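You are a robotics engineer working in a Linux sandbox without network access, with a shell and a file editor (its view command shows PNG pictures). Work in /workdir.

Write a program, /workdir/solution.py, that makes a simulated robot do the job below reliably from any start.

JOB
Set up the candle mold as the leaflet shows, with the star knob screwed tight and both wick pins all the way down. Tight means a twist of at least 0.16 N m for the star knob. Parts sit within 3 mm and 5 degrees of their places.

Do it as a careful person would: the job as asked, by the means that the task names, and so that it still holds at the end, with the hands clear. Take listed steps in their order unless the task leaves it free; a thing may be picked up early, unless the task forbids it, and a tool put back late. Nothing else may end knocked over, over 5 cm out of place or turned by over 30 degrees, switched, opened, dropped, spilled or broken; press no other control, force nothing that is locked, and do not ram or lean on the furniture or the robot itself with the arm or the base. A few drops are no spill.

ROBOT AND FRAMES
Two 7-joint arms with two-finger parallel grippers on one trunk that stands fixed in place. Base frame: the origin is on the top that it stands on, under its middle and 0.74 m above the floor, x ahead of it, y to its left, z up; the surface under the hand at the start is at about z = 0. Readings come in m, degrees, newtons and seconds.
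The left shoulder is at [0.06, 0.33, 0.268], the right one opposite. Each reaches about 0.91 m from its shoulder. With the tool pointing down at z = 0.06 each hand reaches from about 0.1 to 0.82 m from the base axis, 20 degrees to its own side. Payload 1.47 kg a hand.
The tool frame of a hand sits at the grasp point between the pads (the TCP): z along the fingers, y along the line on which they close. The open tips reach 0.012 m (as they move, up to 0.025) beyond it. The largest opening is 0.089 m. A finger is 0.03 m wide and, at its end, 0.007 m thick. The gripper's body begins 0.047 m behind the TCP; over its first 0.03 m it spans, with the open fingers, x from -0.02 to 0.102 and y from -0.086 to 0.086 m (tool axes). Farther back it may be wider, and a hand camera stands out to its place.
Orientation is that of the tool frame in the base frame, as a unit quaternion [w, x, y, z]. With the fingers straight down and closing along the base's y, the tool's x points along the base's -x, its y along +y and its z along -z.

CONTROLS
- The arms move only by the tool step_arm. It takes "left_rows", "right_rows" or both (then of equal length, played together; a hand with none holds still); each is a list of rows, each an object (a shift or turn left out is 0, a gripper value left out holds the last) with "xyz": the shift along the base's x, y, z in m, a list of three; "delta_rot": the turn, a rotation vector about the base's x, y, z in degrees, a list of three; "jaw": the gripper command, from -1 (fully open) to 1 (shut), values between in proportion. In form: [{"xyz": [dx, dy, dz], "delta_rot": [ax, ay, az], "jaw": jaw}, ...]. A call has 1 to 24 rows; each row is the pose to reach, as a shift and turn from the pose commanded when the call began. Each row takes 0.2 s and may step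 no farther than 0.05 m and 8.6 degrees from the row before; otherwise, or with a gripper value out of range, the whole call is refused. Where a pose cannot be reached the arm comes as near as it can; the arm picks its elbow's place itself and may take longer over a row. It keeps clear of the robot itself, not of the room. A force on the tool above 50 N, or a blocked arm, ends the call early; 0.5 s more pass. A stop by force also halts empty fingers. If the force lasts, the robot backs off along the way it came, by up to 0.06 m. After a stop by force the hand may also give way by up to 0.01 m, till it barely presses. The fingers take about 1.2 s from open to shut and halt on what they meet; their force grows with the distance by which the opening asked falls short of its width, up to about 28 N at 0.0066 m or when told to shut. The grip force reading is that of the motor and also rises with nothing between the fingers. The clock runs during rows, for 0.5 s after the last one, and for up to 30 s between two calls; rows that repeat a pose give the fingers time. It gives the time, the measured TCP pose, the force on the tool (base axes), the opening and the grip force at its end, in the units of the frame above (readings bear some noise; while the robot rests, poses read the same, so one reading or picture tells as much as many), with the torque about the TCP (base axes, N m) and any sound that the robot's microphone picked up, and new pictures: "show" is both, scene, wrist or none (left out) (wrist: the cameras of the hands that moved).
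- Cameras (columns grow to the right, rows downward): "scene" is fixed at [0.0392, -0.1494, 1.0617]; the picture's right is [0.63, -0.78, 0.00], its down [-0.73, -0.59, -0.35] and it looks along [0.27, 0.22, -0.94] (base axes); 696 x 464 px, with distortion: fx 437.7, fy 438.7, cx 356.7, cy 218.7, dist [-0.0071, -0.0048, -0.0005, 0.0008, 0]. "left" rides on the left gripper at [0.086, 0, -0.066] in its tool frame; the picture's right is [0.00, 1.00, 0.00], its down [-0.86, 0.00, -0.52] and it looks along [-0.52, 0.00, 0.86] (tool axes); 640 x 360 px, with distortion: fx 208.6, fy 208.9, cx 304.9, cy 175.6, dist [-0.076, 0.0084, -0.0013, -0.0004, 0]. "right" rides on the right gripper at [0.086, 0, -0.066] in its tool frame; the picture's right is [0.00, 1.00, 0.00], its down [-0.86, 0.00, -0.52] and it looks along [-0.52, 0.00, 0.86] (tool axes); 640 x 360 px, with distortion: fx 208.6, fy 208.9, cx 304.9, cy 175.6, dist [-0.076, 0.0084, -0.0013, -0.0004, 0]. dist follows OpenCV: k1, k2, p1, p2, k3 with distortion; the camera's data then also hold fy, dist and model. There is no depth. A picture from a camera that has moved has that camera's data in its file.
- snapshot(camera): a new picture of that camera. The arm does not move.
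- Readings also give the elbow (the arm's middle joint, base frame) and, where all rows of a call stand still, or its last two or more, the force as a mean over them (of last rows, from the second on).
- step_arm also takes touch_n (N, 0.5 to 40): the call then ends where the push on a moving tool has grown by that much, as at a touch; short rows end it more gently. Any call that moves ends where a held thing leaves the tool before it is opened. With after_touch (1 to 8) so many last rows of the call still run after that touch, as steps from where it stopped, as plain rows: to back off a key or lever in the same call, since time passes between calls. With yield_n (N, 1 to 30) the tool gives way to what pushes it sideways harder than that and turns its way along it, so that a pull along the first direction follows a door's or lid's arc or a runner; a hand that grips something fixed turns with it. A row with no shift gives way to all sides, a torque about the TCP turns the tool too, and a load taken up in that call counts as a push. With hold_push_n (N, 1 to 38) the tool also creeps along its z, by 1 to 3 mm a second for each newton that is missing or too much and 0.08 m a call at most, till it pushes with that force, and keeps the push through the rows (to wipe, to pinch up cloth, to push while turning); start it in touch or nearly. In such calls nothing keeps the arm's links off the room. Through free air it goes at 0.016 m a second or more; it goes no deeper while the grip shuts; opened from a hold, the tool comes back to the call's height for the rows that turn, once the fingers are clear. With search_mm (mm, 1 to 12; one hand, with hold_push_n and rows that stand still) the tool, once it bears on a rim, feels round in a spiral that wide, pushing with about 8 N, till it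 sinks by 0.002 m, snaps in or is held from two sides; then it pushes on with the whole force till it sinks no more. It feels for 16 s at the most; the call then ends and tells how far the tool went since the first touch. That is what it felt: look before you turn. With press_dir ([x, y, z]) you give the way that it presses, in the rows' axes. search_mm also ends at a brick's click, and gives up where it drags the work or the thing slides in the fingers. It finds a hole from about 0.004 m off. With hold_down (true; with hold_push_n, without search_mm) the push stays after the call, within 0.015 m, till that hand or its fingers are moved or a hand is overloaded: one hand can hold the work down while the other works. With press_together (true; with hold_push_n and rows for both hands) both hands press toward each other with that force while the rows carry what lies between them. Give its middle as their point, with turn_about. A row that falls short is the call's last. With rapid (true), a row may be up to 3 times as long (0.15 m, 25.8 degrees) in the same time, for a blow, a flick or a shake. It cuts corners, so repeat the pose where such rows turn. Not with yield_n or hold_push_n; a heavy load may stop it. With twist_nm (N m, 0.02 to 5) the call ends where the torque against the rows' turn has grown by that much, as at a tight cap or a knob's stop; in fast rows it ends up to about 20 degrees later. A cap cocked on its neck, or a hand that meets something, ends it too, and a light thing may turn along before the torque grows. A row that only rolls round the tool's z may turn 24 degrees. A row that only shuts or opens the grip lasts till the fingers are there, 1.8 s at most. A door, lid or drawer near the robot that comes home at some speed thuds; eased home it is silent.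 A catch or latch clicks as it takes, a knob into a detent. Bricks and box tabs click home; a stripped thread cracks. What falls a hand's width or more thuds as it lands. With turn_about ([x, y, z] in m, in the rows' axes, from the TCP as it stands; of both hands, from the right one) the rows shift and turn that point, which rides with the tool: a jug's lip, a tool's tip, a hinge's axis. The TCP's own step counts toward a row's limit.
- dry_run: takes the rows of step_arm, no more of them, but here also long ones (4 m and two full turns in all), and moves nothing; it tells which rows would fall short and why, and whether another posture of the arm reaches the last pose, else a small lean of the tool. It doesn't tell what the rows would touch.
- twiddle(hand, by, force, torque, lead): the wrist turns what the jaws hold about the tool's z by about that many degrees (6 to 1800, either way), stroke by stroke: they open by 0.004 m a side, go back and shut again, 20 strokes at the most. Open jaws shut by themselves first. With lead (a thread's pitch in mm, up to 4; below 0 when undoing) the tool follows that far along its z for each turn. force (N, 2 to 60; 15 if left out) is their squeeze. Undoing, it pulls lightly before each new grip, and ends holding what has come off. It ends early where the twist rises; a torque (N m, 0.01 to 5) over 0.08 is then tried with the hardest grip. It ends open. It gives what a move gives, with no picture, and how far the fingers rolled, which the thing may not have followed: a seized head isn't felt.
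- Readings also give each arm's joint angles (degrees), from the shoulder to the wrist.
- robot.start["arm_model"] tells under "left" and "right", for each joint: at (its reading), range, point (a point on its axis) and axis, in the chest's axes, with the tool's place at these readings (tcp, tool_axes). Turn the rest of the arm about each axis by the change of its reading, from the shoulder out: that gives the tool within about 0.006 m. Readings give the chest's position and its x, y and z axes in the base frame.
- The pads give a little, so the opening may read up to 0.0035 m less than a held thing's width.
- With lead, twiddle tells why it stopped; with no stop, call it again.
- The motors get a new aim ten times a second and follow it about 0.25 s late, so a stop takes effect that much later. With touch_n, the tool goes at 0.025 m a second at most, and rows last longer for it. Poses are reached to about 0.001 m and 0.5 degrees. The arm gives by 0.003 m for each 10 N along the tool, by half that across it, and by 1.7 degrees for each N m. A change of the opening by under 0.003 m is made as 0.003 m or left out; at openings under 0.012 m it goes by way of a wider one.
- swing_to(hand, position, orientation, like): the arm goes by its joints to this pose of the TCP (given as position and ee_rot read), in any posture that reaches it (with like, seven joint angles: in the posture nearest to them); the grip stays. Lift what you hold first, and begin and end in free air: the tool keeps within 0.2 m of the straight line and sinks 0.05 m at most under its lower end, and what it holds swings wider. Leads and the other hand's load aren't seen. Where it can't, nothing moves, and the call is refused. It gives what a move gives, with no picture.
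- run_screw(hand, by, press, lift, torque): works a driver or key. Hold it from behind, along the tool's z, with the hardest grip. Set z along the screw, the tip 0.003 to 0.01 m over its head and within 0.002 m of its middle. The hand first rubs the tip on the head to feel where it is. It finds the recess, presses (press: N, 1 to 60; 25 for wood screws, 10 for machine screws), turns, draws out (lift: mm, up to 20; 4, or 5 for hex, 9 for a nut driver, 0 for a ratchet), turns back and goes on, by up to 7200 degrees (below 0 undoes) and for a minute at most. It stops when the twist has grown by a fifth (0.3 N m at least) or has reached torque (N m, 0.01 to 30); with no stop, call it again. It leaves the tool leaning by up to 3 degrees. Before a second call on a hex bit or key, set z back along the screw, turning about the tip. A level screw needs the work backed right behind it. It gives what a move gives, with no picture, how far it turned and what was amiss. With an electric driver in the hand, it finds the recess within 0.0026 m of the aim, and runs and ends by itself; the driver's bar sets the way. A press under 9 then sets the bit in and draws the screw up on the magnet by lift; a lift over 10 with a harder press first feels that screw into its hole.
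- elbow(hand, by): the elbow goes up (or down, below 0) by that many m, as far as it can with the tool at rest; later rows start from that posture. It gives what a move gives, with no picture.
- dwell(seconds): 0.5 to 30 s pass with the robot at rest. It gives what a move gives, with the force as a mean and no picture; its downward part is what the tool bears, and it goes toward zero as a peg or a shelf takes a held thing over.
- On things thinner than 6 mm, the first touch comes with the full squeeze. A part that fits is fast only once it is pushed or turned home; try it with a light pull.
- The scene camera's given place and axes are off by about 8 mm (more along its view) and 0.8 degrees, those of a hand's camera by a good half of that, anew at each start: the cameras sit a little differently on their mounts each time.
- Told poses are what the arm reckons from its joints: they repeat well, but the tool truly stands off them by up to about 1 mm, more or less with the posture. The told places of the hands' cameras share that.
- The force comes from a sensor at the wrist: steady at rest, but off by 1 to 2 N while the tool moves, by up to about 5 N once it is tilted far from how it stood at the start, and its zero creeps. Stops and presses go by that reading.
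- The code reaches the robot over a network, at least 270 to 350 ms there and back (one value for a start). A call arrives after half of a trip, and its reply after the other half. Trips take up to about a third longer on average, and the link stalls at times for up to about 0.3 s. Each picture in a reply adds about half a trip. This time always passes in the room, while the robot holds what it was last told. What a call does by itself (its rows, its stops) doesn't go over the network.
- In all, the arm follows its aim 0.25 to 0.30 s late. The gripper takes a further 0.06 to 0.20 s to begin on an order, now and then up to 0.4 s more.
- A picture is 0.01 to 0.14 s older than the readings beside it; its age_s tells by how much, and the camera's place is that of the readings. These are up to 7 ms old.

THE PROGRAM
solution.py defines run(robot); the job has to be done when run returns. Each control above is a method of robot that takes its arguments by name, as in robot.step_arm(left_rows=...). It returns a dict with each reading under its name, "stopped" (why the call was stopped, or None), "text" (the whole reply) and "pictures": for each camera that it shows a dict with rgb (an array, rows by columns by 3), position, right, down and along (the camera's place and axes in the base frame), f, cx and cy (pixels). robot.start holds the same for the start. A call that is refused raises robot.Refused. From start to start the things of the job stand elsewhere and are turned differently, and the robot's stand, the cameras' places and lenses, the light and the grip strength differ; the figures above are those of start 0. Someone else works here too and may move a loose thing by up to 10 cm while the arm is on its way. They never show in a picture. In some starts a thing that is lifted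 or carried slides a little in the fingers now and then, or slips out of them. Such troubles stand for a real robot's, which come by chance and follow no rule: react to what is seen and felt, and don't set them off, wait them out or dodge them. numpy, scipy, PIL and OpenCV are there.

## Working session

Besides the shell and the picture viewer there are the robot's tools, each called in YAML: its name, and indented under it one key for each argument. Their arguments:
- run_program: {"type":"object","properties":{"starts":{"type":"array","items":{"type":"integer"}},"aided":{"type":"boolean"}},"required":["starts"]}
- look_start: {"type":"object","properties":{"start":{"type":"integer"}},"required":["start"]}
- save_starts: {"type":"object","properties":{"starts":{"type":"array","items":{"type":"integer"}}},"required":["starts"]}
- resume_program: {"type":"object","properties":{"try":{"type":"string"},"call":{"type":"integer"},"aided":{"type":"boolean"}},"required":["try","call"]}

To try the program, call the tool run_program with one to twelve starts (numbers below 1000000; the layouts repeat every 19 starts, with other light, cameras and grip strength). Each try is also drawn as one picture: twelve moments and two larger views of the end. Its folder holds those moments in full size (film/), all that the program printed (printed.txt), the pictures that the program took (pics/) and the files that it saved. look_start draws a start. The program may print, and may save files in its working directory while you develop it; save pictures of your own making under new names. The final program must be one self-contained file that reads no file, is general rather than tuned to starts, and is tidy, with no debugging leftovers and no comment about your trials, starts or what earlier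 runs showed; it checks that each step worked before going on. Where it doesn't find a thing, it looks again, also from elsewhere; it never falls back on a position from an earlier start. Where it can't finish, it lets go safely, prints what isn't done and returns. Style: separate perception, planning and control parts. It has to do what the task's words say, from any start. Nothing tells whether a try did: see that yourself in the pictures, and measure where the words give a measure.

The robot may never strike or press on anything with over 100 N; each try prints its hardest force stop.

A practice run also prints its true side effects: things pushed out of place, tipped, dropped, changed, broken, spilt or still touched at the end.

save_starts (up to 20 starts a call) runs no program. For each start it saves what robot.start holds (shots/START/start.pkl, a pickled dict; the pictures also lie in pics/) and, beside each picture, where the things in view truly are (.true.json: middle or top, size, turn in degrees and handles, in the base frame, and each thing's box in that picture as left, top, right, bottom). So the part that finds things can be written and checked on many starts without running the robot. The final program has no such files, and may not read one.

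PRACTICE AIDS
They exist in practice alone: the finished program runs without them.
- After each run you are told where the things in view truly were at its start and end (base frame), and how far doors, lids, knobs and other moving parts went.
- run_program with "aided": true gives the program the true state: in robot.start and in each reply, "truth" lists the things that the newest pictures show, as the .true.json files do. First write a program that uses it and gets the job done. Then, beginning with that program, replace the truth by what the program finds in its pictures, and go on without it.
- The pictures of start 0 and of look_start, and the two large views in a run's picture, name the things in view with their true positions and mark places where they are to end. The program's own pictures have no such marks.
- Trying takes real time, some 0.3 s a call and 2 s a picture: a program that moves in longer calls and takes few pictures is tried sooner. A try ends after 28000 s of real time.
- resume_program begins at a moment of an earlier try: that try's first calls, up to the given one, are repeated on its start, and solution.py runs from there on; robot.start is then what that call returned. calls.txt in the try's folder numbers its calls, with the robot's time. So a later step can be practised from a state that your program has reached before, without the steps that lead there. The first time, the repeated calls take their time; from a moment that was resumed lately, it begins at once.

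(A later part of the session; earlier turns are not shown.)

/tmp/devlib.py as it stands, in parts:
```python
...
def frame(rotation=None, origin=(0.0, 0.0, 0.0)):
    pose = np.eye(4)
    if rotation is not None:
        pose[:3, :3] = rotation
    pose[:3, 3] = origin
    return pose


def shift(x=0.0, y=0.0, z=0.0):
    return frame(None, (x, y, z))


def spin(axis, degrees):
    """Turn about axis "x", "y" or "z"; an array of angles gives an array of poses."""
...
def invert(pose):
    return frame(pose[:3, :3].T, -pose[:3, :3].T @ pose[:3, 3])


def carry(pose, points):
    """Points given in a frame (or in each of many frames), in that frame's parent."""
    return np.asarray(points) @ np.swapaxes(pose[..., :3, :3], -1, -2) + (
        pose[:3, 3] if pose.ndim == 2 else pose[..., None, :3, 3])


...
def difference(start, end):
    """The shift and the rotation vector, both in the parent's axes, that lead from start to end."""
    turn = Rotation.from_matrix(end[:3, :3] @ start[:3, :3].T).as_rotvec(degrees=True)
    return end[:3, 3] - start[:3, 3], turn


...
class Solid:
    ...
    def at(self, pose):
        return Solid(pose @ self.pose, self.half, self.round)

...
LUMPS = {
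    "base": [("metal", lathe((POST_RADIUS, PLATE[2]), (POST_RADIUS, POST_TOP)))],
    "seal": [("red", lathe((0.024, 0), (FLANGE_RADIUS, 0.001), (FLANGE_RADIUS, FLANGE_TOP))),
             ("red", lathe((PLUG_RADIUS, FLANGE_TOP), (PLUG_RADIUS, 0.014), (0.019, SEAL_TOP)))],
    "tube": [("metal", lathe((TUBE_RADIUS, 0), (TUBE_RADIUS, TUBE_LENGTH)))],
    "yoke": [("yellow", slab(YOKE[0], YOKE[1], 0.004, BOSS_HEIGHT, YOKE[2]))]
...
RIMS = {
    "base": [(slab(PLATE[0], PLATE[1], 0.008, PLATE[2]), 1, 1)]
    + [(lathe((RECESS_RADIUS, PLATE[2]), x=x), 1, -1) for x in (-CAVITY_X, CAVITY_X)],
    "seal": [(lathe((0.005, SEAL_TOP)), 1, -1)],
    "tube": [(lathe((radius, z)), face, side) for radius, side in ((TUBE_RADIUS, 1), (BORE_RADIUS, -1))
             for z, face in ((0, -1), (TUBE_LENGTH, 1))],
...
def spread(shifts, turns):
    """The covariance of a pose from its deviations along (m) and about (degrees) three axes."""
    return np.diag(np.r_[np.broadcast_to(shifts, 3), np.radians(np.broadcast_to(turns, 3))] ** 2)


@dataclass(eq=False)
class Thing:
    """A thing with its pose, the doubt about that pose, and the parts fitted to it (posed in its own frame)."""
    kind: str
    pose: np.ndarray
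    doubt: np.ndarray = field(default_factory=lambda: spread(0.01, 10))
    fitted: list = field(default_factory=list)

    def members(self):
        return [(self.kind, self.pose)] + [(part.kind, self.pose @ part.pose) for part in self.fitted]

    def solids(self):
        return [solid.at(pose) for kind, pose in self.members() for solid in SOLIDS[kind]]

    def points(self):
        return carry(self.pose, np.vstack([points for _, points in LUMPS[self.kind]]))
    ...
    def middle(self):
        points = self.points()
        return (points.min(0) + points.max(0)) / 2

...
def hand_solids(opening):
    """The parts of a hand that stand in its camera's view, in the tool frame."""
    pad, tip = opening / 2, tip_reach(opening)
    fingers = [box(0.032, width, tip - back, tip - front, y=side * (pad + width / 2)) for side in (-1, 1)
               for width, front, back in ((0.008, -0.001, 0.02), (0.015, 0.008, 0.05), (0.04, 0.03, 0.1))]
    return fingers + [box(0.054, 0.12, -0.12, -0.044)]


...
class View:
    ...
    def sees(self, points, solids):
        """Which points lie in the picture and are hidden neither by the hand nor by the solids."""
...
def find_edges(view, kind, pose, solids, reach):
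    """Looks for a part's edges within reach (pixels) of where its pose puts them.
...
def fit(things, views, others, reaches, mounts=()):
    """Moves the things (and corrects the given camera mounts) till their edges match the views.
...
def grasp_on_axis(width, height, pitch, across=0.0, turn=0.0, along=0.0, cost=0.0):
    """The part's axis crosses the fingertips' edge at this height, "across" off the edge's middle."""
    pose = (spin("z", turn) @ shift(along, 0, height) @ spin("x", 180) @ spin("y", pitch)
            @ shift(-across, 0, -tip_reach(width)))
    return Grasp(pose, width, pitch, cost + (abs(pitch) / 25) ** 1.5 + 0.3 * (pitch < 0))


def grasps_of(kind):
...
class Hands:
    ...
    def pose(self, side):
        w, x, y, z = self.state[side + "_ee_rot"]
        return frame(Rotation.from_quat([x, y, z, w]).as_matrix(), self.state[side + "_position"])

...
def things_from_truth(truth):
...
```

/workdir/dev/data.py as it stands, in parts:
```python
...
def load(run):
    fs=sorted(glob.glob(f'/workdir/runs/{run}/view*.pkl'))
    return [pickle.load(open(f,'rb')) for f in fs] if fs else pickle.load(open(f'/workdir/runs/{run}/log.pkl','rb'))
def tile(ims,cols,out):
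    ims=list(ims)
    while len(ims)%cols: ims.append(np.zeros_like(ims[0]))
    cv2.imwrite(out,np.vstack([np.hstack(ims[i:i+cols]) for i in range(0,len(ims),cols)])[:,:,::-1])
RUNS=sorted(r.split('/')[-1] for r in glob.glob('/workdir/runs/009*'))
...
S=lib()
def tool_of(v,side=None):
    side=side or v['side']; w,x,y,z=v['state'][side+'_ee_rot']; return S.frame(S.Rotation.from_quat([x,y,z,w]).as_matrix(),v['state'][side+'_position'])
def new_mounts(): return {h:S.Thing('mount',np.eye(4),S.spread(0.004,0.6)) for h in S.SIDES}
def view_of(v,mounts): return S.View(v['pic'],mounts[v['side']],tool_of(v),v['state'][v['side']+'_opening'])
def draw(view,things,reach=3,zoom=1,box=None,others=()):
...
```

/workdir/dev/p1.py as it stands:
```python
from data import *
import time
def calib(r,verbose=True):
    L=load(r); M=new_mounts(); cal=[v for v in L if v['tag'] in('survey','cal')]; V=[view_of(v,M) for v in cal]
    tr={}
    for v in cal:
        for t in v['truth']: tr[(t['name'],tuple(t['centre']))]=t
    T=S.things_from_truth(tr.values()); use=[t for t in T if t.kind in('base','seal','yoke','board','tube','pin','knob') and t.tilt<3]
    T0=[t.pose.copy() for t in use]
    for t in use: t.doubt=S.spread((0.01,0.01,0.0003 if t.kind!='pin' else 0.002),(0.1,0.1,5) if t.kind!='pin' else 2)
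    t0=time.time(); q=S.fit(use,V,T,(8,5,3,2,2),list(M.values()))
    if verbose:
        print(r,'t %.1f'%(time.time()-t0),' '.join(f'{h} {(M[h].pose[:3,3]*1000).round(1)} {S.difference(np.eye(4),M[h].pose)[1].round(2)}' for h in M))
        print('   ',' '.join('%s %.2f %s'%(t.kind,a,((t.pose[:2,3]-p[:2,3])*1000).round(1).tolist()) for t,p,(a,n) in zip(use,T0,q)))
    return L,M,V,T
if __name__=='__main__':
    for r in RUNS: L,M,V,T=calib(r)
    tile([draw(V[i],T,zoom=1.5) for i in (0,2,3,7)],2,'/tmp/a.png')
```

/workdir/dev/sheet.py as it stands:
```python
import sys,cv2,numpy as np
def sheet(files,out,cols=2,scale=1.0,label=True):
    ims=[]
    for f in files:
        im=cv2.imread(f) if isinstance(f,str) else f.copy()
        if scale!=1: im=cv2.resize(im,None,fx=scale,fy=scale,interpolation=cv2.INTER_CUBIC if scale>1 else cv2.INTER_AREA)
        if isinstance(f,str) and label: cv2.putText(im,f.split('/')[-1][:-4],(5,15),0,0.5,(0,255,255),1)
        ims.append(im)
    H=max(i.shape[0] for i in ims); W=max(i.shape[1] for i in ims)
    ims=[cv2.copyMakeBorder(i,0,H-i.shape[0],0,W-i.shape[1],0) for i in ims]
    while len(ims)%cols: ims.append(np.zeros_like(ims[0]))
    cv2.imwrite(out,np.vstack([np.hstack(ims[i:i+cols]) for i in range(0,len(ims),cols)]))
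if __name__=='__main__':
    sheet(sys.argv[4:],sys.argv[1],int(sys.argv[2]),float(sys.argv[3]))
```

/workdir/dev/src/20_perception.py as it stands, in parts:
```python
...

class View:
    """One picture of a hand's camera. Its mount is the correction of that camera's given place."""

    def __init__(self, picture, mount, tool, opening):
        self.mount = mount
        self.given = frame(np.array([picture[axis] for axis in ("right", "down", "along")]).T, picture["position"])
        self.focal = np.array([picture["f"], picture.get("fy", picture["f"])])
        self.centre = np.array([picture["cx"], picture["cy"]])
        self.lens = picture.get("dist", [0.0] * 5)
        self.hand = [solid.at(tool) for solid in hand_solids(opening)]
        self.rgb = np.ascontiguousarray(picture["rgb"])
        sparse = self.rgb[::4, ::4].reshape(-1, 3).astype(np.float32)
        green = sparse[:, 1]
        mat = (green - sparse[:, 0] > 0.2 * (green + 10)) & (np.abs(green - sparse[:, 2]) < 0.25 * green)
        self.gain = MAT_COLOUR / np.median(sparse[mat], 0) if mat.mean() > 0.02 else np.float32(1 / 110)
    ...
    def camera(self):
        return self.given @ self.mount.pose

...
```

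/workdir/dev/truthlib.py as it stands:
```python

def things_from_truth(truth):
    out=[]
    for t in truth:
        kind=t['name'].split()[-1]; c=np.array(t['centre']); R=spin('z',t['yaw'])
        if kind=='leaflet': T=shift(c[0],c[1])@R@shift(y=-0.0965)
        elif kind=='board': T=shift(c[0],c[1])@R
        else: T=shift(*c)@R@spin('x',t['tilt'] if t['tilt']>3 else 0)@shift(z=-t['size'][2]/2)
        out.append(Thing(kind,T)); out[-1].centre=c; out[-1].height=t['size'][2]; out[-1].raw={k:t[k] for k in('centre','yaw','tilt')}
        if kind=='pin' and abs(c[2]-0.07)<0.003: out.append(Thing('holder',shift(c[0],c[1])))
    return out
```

```bash
cd /workdir/dev; cat > p3.py <<'E'
from p1 import *
import copy
for r in RUNS[:6]:
    L=load(r)
    for h in S.SIDES:
        vs=[v for v in L if v['side']==h]; A=[];b=[]
        for v in vs:
            T=tool_of(v); A.append(np.hstack([T[:3,:3],np.eye(3)[:,:2]])); b.append(np.array(v['pic']['position'])-T[:3,3])
        x=np.linalg.lstsq(np.vstack(A),np.hstack(b),rcond=None)[0]; res=(np.hstack(b)-np.vstack(A)@x).reshape(-1,3)
        rots=np.array([S.difference(np.eye(4),S.invert(tool_of(v))@view_of(v,new_mounts()).given)[1] for v in vs])
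        print(r,h,(x*1000).round(1),'res',(res.std(0)*1000).round(2),'rot sd',rots.std(0).round(2))
        if r==RUNS[0] or r==RUNS[1]:
            for v in vs:
                T=tool_of(v); print('    ',T[:3,3].round(2),((np.array(v['pic']['position'])-T[:3,3]-T[:3,:3]@(0.086,0,-0.066))*1000).round(1))
E
python3 p3.py; python3 - <<'E'
import pickle,numpy as np
from data import *
for s in range(6):
    st=pickle.load(open(f'/workdir/shots/{s}/start.pkl','rb'))
    for h in S.SIDES:
        T=tool_of({'state':st},h); print(s,h,((np.array(st['pictures'][h]['position'])-T[:3,3]-T[:3,:3]@(0.086,0,-0.066))*1000).round(1),end='   ')
    print()
E
```

```text
009_start19 left [ 86.4   0.  -65.3   0.1   1.1] res [0.23 0.35 0.19] rot sd [0.12 0.08 0.09]
     [0.32 0.2  0.38] [ 0.9  1.5 -0.7]
     [ 0.5  -0.    0.38] [-0.3  1.2 -0.4]
     [0.29 0.15 0.2 ] [ 0.1  0.3 -0.4]
     [0.24 0.15 0.2 ] [ 0.4  0.3 -0.7]
     [0.24 0.1  0.2 ] [ 0.5  1.6 -1. ]
     [ 0.2  -0.08  0.18] [ 0.3  1.6 -0.4]
     [ 0.27 -0.08  0.19] [ 0.1  0.8 -0.7]
     [ 0.27 -0.08  0.17] [ 0.6  0.8 -0.7]
     [0.33 0.33 0.18] [ 0.3  1.4 -0.8]
     [ 0.18 -0.15  0.18] [ 0.1  0.5 -0.7]
     [ 0.19 -0.19  0.08] [ 0.3  0.6 -0.4]
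009_start19 right [ 86.3   0.1 -67.8   1.   -0.8] res [0.38 0.41 0.2 ] rot sd [0.06 0.09 0.08]
     [ 0.32 -0.2   0.38] [ 1.5 -1.2  2.1]
     [0.5  0.   0.38] [ 1.  -1.1  2.1]
     [0.24 0.14 0.2 ] [ 1.3 -1.4  2.2]
     [0.25 0.1  0.2 ] [ 1.2 -0.7  1.9]
     [0.29 0.12 0.2 ] [ 0.4 -1.1  1.7]
     [0.2  0.22 0.18] [ 1.2 -1.8  1.5]
     [0.27 0.36 0.17] [ 0.7 -0.9  2.1]
     [0.27 0.28 0.19] [ 1.9 -1.1  2. ]
     [0.27 0.28 0.18] [ 1.  -1.2  1.5]
     [ 0.39 -0.32  0.17] [ 0.8 -1.4  1.5]
     [ 0.39 -0.32  0.07] [ 0.9 -1.5  1.3]
009_start21 left [ 86.2   0.3 -65.2  -0.6   0.8] res [0.34 0.41 0.8 ] rot sd [0.09 0.07 0.11]
     [0.32 0.2  0.38] [-0.3  0.6 -0.3]
     [ 0.5  -0.    0.38] [-0.9  0.6 -0.3]
     [ 0.52 -0.02  0.2 ] [-0.7  0.  -0.4]
     [ 0.47 -0.02  0.2 ] [-0.4  0.5 -0.5]
     [ 0.48 -0.07  0.2 ] [-0.1  1.3 -1. ]
     [ 0.32 -0.09  0.17] [-1.2 -0.1 -0.7]
     [ 0.32 -0.03  0.19] [-0.3 -0.  -0.7]
     [ 0.32 -0.03  0.18] [-0.2  0.5 -1.1]
     [0.7  0.04 0.17] [-0.5  0.3  0.1]
     [0.27 0.03 0.17] [ 0.1  0.2 -0.9]
     [0.75 0.03 0.17] [-0.8  0.3 -0.4]
     [0.75 0.03 0.08] [-1.4  0.8 -3.1]
009_start21 right [ 86.5   0.1 -67.9   1.3   0.2] res [0.23 0.23 0.2 ] rot sd [0.05 0.04 0.06]
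     [ 0.32 -0.2   0.38] [1.7 0.4 2.1]
     [0.5  0.   0.38] [1.2 0.5 2. ]
     [ 0.48 -0.02  0.2 ] [ 1.3 -0.2  2. ]
     [ 0.47 -0.06  0.2 ] [1.6 0.4 1.7]
     [ 0.51 -0.06  0.2 ] [0.8 0.3 1.7]
     [ 0.23 -0.04  0.17] [1.9 0.2 2. ]
     [ 0.77 -0.12  0.18] [1.6 0.2 1.6]
     [ 0.68 -0.03  0.19] [ 1.4 -0.1  2. ]
     [ 0.68 -0.03  0.17] [ 1.7 -0.   2.2]
009_start22 left [ 86.3  -0.2 -65.4  -0.4   0.6] res [0.32 0.25 0.25] rot sd [0.1  0.07 0.08]
009_start22 right [ 86.6  -0.1 -67.7   1.3  -0.3] res [0.31 0.26 0.26] rot sd [0.06 0.09 0.08]
009_start23 left [ 86.4  -0.1 -65.1   0.9  -0.2] res [0.22 0.48 0.25] rot sd [0.07 0.09 0.09]
009_start23 right [ 86.6  -0.  -67.7  -1.   -0.6] res [0.31 0.2  0.16] rot sd [0.07 0.07 0.04]
009_start27 left [ 86.4  -0.  -65.3  -0.8   0.2] res [0.21 0.46 0.3 ] rot sd [0.08 0.06 0.06]
009_start27 right [ 86.3  -0.  -67.5   1.    0.8] res [0.42 0.36 0.36] rot sd [0.08 0.08 0.07]
009_start29 left [ 86.5   0.1 -65.3   1.    0.1] res [0.25 0.28 0.33] rot sd [0.05 0.07 0.08]
009_start29 right [ 86.4   0.1 -67.8  -1.   -0.4] res [0.31 0.32 0.26] rot sd [0.08 0.1  0.08]
0 left [ 0.5  0.8 -1. ]   0 right [-0.5 -1.2  2. ]   
1 left [-1.2  0.6 -0.9]   1 right [ 0.7 -0.1  1.7]   
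2 left [-0.4 -0.6 -0.6]   2 right [-1.2  1.1  1.6]   
3 left [-0.5 -0.8 -0.9]   3 right [-1.   1.3  1.7]   
4 left [-1.  -0.8 -0.6]   4 right [-0.   1.   1.5]   
5 left [-0.  -0.3 -0.7]   5 right [-1.4 -0.3  1.3]   
```

```bash
cd /workdir/dev; cat > p4.py <<'E'
from data import *
import collections
NOM=S.frame(np.array([[0,1,0],[-0.8572,0,-0.515],[-0.515,0,0.8572]]).T,(0.086,0,-0.066))
res=collections.defaultdict(list)
for r in RUNS+['007_start5']:
    L=load(r)
    for h in S.SIDES:
        cal=[v for v in L if v['tag'] in('survey','cal') and v['side']==h]; line=r[4:]+' '+h[0]
        tr={}
        for v in cal:
            for t in v['truth']: tr[(t['name'],tuple(t['centre']))]=t
        for mode in 'abcd':
            M=new_mounts(); V=[view_of(v,M) for v in cal]
            rel=S.invert(tool_of(cal[0]))@V[0].given
            for x,v in zip(V,cal):
                T=tool_of(v); g=T@rel
                if mode=='b': x.given=g
                if mode=='c': x.given=S.frame(x.given[:3,:3],g[:3,3])
                if mode=='d': x.given=S.frame(g[:3,:3],x.given[:3,3])
            T=S.things_from_truth(tr.values()); use=[t for t in T if t.kind in('base','seal','yoke','board','tube') and t.tilt<3]; T0=[t.pose.copy() for t in use]
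            for t in use: t.doubt=S.spread((0.01,0.01,0.0003),(0.1,0.1,5))
            q=S.fit(use,V,T,(8,5,3,2,2),[M[h]])
            E=np.array([(t.pose[:2,3]-p[:2,3])*1000 for t,p,(a,n) in zip(use,T0,q) if n>100]); sc=sum(a*n for a,n in q)/sum(n for a,n in q)
            res[mode].append((sc,*E.mean(0),E.std(0).mean()))
            if mode in 'ab': line+=f' | {mode} {sc:.3f} {E.mean(0).round(1)} {E.std(0).round(1)}'
        d=np.mean([np.array(v['pic']['position'])-tool_of(v)[:3,3]-tool_of(v)[:3,:3]@(0.0864,0,-0.066) for v in cal],0)*1000
        print(line,'d',d[:2].round(1))
for m,a in res.items(): a=np.array(a); print(m,a.mean(0).round(3),np.sqrt((a[:,1:3]**2).mean()).round(2))
E
python3 p4.py
```

```text
start19 l | a 0.766 [-0.  -0.1] [0.5 0.8] | b 0.758 [ 0.2 -0.1] [0.7 0.7] d [0.2 1.1]
start19 r | a 0.818 [ 0.8 -1.9] [0.2 0.4] | b 0.818 [-0.1 -0.5] [0.4 0.4] d [ 1.  -1.2]
start21 l | a 0.832 [0.4 0.7] [0.4 0.2] | b 0.827 [ 0.6 -0. ] [0.4 0.7] d [-0.6  0.7]
start21 r | a 0.839 [ 2.4 -0.3] [0.2 0.8] | b 0.840 [ 1.4 -0.7] [0.4 1. ] d [1.2 0.2]
start22 l | a 0.848 [-0.2  0.2] [0.4 0.5] | b 0.823 [-0.1 -0.2] [0.4 0.4] d [-0.4  0.7]
start22 r | a 0.852 [ 0.4 -0.4] [0.4 0.7] | b 0.833 [-0.8  0.5] [0.7 0.4] d [ 1.2 -0.2]
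start23 l | a 0.757 [-0.7 -1.1] [0.6 0.4] | b 0.753 [-1.1 -0.8] [0.7 0.4] d [1.  0.1]
start23 r | a 0.850 [-1.2 -1.2] [0.4 0.8] | b 0.849 [0.4 0.3] [0.4 0.2] d [-1.  -0.5]
start27 l | a 0.841 [-1.2 -0.2] [0.2 0.3] | b 0.831 [ 0. -0.] [0.2 0.3] d [-0.9  0.2]
start27 r | a 0.800 [ 0.8 -0. ] [0.2 0.3] | b 0.791 [-0.2 -0.5] [0.2 0.2] d [1.  0.6]
start29 l | a 0.783 [ 1.2 -0.3] [0.3 0.3] | b 0.776 [ 0.4 -0.6] [0.4 0.4] d [0.9 0.1]
start29 r | a 0.824 [-2.   0.7] [0.6 0.4] | b 0.814 [-1.2  0.9] [0.7 0.3] d [-0.9 -0.8]
start32 l | a 0.835 [-0.7  0.3] [0.3 0.4] | b 0.825 [ 0.1 -0.4] [0.3 0.3] d [-0.9  0.2]
start32 r | a 0.796 [1.1 1. ] [0.5 0.3] | b 0.788 [0.5 0.1] [0.7 0.6] d [1.1 0.4]
start35 l | a 0.810 [ 0.9 -1.3] [0.4 0.7] | b 0.795 [ 0.7 -0.7] [0.4 1.3] d [ 0.6 -1. ]
start35 r | a 0.720 [-1.7  0.8] [0.6 0.3] | b 0.715 [-0.3  0.6] [0.6 1. ] d [-1.1  0.3]
start37 l | a 0.799 [-0.9 -2.2] [0.4 0.5] | b 0.786 [-0.2 -1.2] [0.3 0.6] d [-0.5 -0.8]
start37 r | a 0.820 [0.1 1.1] [0.1 0.3] | b 0.816 [-0.2  0.2] [0.7 0.4] d [0.1 1.3]
start5 l | a 0.787 [ 0.3 -0.3] [0.4 0.4] | b 0.783 [-0.1 -0.2] [0.5 0.8] d [ 0.8 -0.2]
start5 r | a 0.824 [-1.8 -1. ] [0.5 0.5] | b 0.818 [-0.2 -0.5] [0.6 0.2] d [-0.7 -0.4]
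a [ 0.81  -0.093 -0.295  0.418] 1.05
b [ 0.802 -0.006 -0.182  0.511] 0.56
c [ 0.807 -0.152 -0.296  0.447] 0.67
d [ 0.797  0.059 -0.188  0.591] 1.04
```

```bash
cd /workdir/dev; python3 - <<'E'
p='src/20_perception.py'; s=open(p).read()
s=s.replace('''class View:
    """One picture of a hand's camera. Its mount is the correction of that camera's given place."""

    def __init__(self, picture, mount, tool, opening):
        self.mount = mount
        self.given = frame(np.array([picture[axis] for axis in ("right", "down", "along")]).T, picture["position"])
''','''@dataclass(eq=False)
class Mount:
    """A hand camera's given place in the tool frame, and the correction of its pose with the doubt about that."""
    place: np.ndarray
    pose: np.ndarray = field(default_factory=frame)
    doubt: np.ndarray = field(default_factory=lambda: spread(0.005, 0.6))


class View:
    """One picture of a hand's camera."""

    def __init__(self, picture, mount, tool, opening):
        self.mount = mount
        self.given = frame(np.array([picture[axis] for axis in ("right", "down", "along")]).T, carry(tool, mount.place))
''')
open(p,'w').write(s)
p='data.py'; s=open(p).read()
s=s.replace("S.Thing('mount',np.eye(4),S.spread(0.004,0.6))","S.Mount(np.array([0.086,0,-0.066]))")
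open(p,'w').write(s)
E
cat > p1.py <<'E'
from data import *
import time
def calib(r):
    L=load(r); M=new_mounts()
    for h in S.SIDES:
        cal=[v for v in L if v['tag'] in('survey','cal') and v['side']==h]; V=[view_of(v,M) for v in cal]; tr={}
        if not cal: continue
        for v in cal:
            for t in v['truth']: tr[(t['name'],tuple(t['centre']))]=t
        T=S.things_from_truth(tr.values()); use=[t for t in T if t.kind in('base','seal','yoke','board','tube') and t.tilt<3]
        for t in use: t.doubt=S.spread((0.01,0.01,0.0003),(0.1,0.1,5))
        S.fit(use,V,T,(8,5,3,2,2),[M[h]])
    return L,M
E
cat > p5.py <<'E'
from p1 import *
ims=[]
for r in ('006_start9','006_start20'):
    L,M=calib(r)
    for v in L:
        k,what=(v['tag'].split()+[''])[:2]
        if what not in('side','under','lifted'): continue
        V=view_of(v,M); T=tool_of(v,'right'); g=S.grasps_of(k)[0]
        if k=='seal': g=S.grasp_on_axis(0.042,0.011,0)
        if k=='knob': g=S.grasp_on_axis(0.032,0.010,0)
        if v['side']=='left': V.hand+=[s.at(T) for s in S.hand_solids(v['state']['right_opening'])]
        t=S.Thing(k,T@S.invert(g.pose),S.spread(0.005,2)); q=S.fit([t],[V],[],(14,8,4,2,2))
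        print(v['tag'],np.round(q,2),((S.invert(T)@t.pose)[:3,3]*1000).round(1),(S.invert(g.pose)[:3,3]*1000).round(1))
        z=2 if k in('yoke','pin','tube') else 4
        ims.append(draw(V,[t],zoom=z,box=(t.middle,240//z,220//z)))
tile([ims[i] for i in (0,1,2,12,3,4,5,13,6,7,8,14,9,10,11)],4,'/tmp/a.png')
E
python3 p5.py
```

```text
seal lifted [[ 0.71 77.  ]] [-9.5 -0.9 38.1] [ 0.  -0.  34.7]
seal side [[ 0.71 72.  ]] [ 4.  -1.6 36.1] [ 0.  -0.  34.7]
seal under [[ 0.6 80. ]] [ 3.  -1.5 33.5] [ 0.  -0.  34.7]
yoke lifted [[  0.72 202.  ]] [-10.3  -0.9  32.4] [ 0. -0. 29.]
yoke side [[  0.81 193.  ]] [ 0.1  0.9 30.4] [ 0. -0. 29.]
yoke under [[  0.71 179.  ]] [ 0.   2.  28.8] [ 0. -0. 29.]
pin lifted [[ 0.51 81.  ]] [ -5.5  -0.5 122.2] [  0.  -0. 124.]
pin side [[  0.52 149.  ]] [  0.9  -0.3 124.3] [  0.  -0. 124.]
pin under [[  0.59 119.  ]] [  0.6  -0.4 123.7] [  0.  -0. 124.]
tube lifted [[  0.65 343.  ]] [-9.3 -1.3 80.7] [ 0.  -0.  77.8]
tube side [[  0.55 134.  ]] [-0.9 -1.4 78.9] [ 0.  -0.  77.8]
tube under [[  0.6 289. ]] [-0.4 -0.7 77.7] [ 0.  -0.  77.8]
knob lifted [[ 0.24 59.  ]] [-2.3 -2.1 35.4] [ 0.  -0.  34.6]
knob side [[ 0.45 50.  ]] [ 0.8  0.7 37.1] [ 0.  -0.  34.6]
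knob under [[ 0.31 67.  ]] [-1.   0.5 35.5] [ 0.  -0.  34.6]
```

View /tmp/a.png

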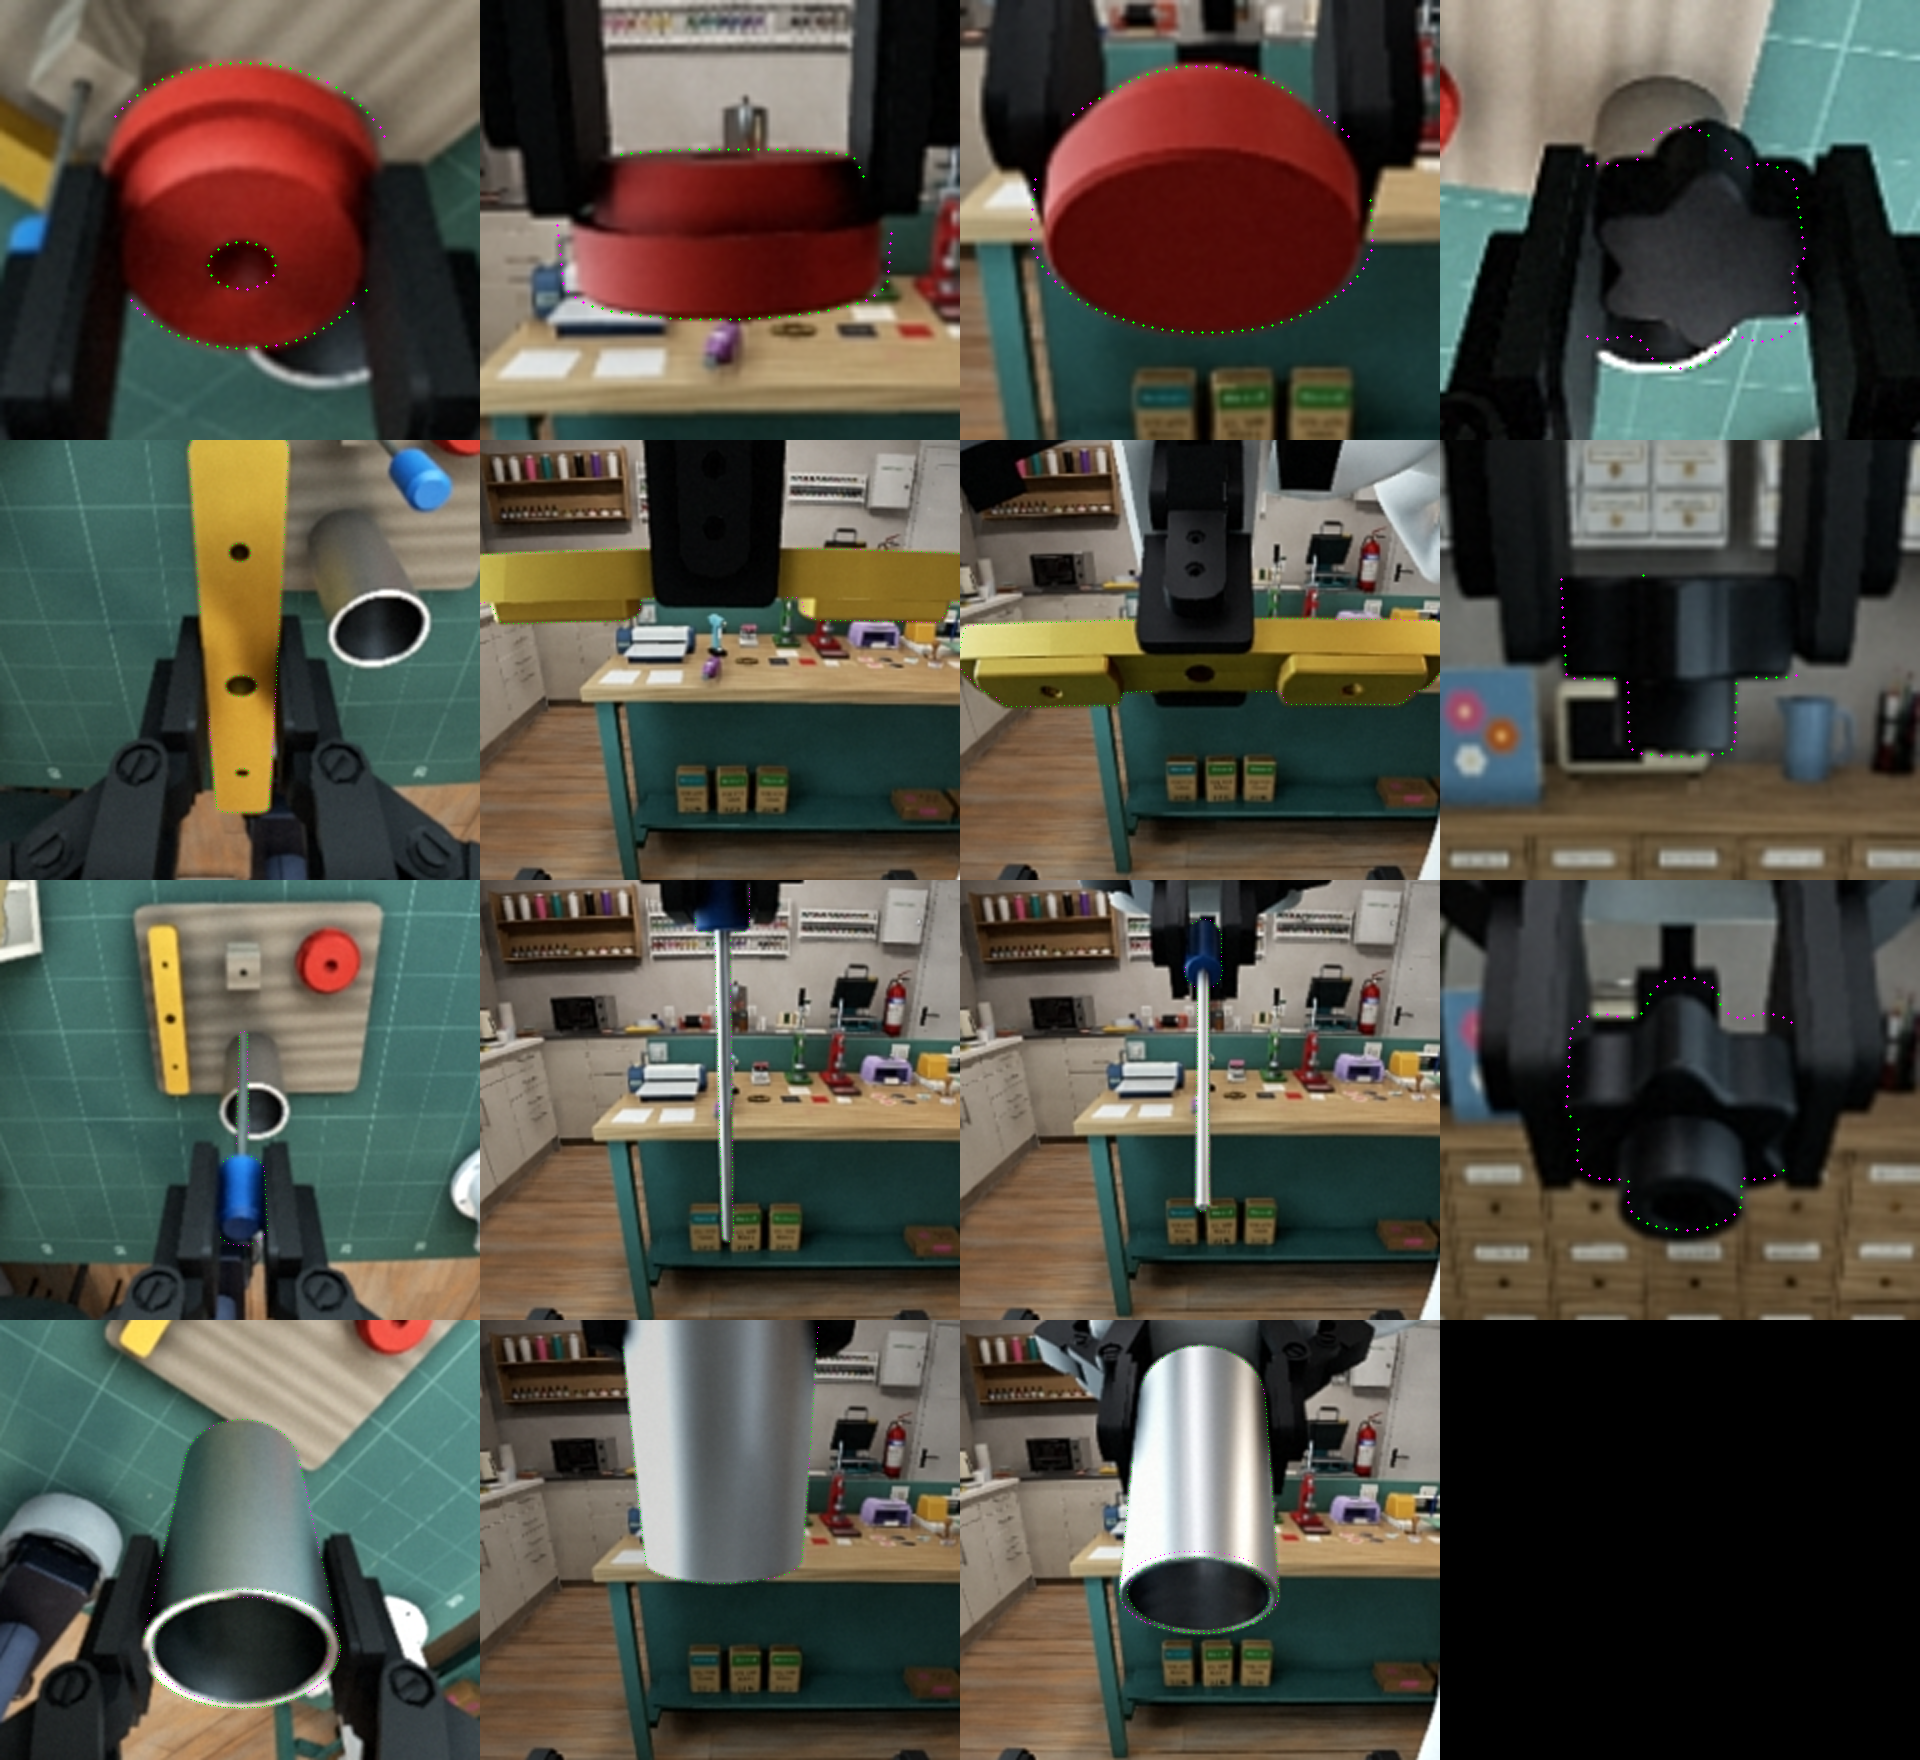

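```bash
cd /workdir/dev; cat > p6.py <<'E'
from p1 import *
lathe,slab,ring=S.lathe,S.slab,S.ring
def star(p):
    a=np.radians(np.arange(-18,19,4.)); r=p['tip']-p['amp']+p['amp']*np.cos(6*a); o=np.vstack([np.stack([r*np.cos(a),r*np.sin(a),0*a],1),[0,0,0]])
    return [("slate",S.carry(S.spin('z',k),np.vstack([o+(0,0,z) for z in (p['z1'],p['top'])]))) for k in range(0,360,60)]
MODELS={
'base':(dict(L=.17,W=.076,c=.008,h=.012,cx=.045,rr=.026,pr=.004,pt=.124),lambda p:([("metal",lathe((p['pr'],p['h']),(p['pr'],p['pt'])))],[(slab(p['L'],p['W'],p['c'],p['h']),1,1)]+[(lathe((p['rr'],p['h']),x=x),1,-1) for x in(-p['cx'],p['cx'])])),
'seal':(dict(r0=.024,r=.025,ft=.010,pr=.0215,pz=.014,tr=.019,top=.018,hr=.005),lambda p:([("red",lathe((p['r0'],0),(p['r'],.001),(p['r'],p['ft']))),("red",lathe((p['pr'],p['ft']),(p['pr'],p['pz']),(p['tr'],p['top'])))],[(lathe((p['hr'],p['top'])),1,-1)])),
'tube':(dict(r=.0245,ro=.0245,b=.022,L=.085),lambda p:([("metal",lathe((p['r'],0),(p['r'],p['L'])))],[(lathe((r,z)),f,s) for r,s in((p['ro'],1),(p['b'],-1)) for z,f in((0,-1),(p['L'],1))])),
'yoke':(dict(L=.146,W=.02,c=.004,z1=.006,top=.018,cx=.045,r1=.0025,r0=.0045,bl=.042,bw=.019),lambda p:([("yellow",slab(p['L'],p['W'],p['c'],p['z1'],p['top']))]+[("yellow",np.vstack([slab(p['bl']-.004,p['bw']-.003,.003,0,x=x),slab(p['bl'],p['bw'],.003,.003,p['z1'],x=x)])) for x in(-p['cx'],p['cx'])],[(lathe((r,p['top']),x=x),1,-1) for x,r in((-p['cx'],p['r1']),(0,p['r0']),(p['cx'],p['r1']))])),
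'knob':(dict(hr=.008,z1=.011,top=.023,tip=.018,amp=.0025),lambda p:([("slate",lathe((p['hr'],0),(p['hr'],p['z1']))),("slate",lathe((p['tip']-1.85*p['amp'],p['z1']),(p['tip']-1.85*p['amp'],p['top'])))]+star(p),[])),
'pin':(dict(sr=.002,hr=.007,hb=.096,tr=.0055,top=.118),lambda p:([("metal",lathe((.001,0),(p['sr'],.002),(p['sr'],p['hb']))),("blue",lathe((p['hr'],p['hb']),(p['hr'],p['top']-.0015),(p['tr'],p['top'])))],[])),
'board':(dict(L=.17,W=.19,c=.008,h=.009),lambda p:([("bare",slab(p['L'],p['W'],p['c'],0,p['h']))],[])),
'leaflet':(dict(W=.42,L=.297,lean=.027,z0=0.0,y0=0.0),lambda p:([("pale",S.carry(S.shift(0,p['y0'],p['z0'])@S.spin("x",90-1000*p['lean'])@S.shift(y=p['L']/2),slab(p['W'],p['L'],.001,0)))],[]))}
D=[calib(r) for r in RUNS+['007_start5']]
for kind in sys.argv[1:]:
    p,make=MODELS[kind]; items=[]
    for L,M in D:
        for v in L:
            if v['tag'].split()[-1] not in('survey','cal','hover','near'): continue
            V=view_of(v,M); T=S.things_from_truth(v['truth'])
            for t in T:
                if t.kind==kind and t.tilt<3 and t.pose[2,3]<0.012:
                    d=np.linalg.norm(t.middle-V.camera[:3,3]); 
                    if V.sees(t.middle[None]+(0,0,0.003),[]).all(): items.append((d if kind!='leaflet' else np.random.rand(),V,t,T))
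    items=sorted(items,key=lambda i:i[0])[:24]
    def score(p,first=False):
        S.LUMPS[kind],S.RIMS[kind]=make(p); tot=[]
        for d,V,t,T in items:
            u=S.Thing(kind,t.pose.copy(),S.spread((.002,.002,.0002),(1,1,2) if kind=='pin' else (.1,.1,2))); O=[o for o in T if o is not t]
            S.fit([u],[V],O,(10,5,3) if first else (3,))
            if first: t.pose=u.pose
            P,sl,off,sure=S.find_edges(V,kind,u.pose,[s for o in O for s in o.solids()],3)
            if len(P)>10: tot.append((sure*(np.exp(-off**2/0.5)+np.exp(-off**2/4))).sum()/sure.sum()/2)
        return np.mean(tot)
    best=score(p,True); best=score(p); print(kind,'dist %.2f'%items[-1][0],'start %.3f'%best)
    for step in ((.004,.002,.001) if kind=='leaflet' else (.001,.0005,.00025)):
        for k in p:
            for sg in (1,-1):
                while True:
                    q=dict(p); q[k]+=sg*step; sc=score(q)
                    if sc<=best+0.0005: break
                    p,best=q,sc
        score(p,True); best=score(p)
    print('   %.3f'%best,{k:round(x*1000,2) for k,x in p.items()},flush=True)
E
(timeout 560 python3 p6.py base seal tube board > /tmp/o1 2>&1 &) ; timeout 560 python3 p6.py yoke knob pin leaflet; sleep 5; cat /tmp/o1
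```

```text
yoke dist 0.26 start 0.905
   0.940 {'L': 145.5, 'W': 20.25, 'c': 5.0, 'z1': 6.0, 'top': 18.0, 'cx': 45.0, 'r1': 2.0, 'r0': 4.0, 'bl': 42.0, 'bw': 18.0}
knob dist 0.24 start 0.811
   0.852 {'hr': 7.75, 'z1': 13.25, 'top': 22.5, 'tip': 18.0, 'amp': 2.25}
pin dist 0.19 start 0.839
   0.891 {'sr': 2.0, 'hr': 7.0, 'hb': 96.75, 'tr': 5.5, 'top': 117.25}
leaflet dist 0.43 start 0.748
   0.885 {'W': 419.0, 'L': 296.0, 'lean': 67.0, 'z0': 0.0, 'y0': 0.0}
base dist 0.20 start 0.883
   0.918 {'L': 171.0, 'W': 76.25, 'c': 10.5, 'h': 12.0, 'cx': 45.0, 'rr': 26.25, 'pr': 3.75, 'pt': 122.0}
seal dist 0.25 start 0.915
   0.949 {'r0': 24.0, 'r': 25.0, 'ft': 9.75, 'pr': 22.75, 'pz': 14.0, 'tr': 19.75, 'top': 18.0, 'hr': 5.25}
tube dist 0.21 start 0.853
   0.884 {'r': 24.5, 'ro': 24.5, 'b': 21.75, 'L': 84.25}
board dist 0.25 start 0.850
   0.945 {'L': 169.5, 'W': 189.25, 'c': 9.0, 'h': 8.75}
```

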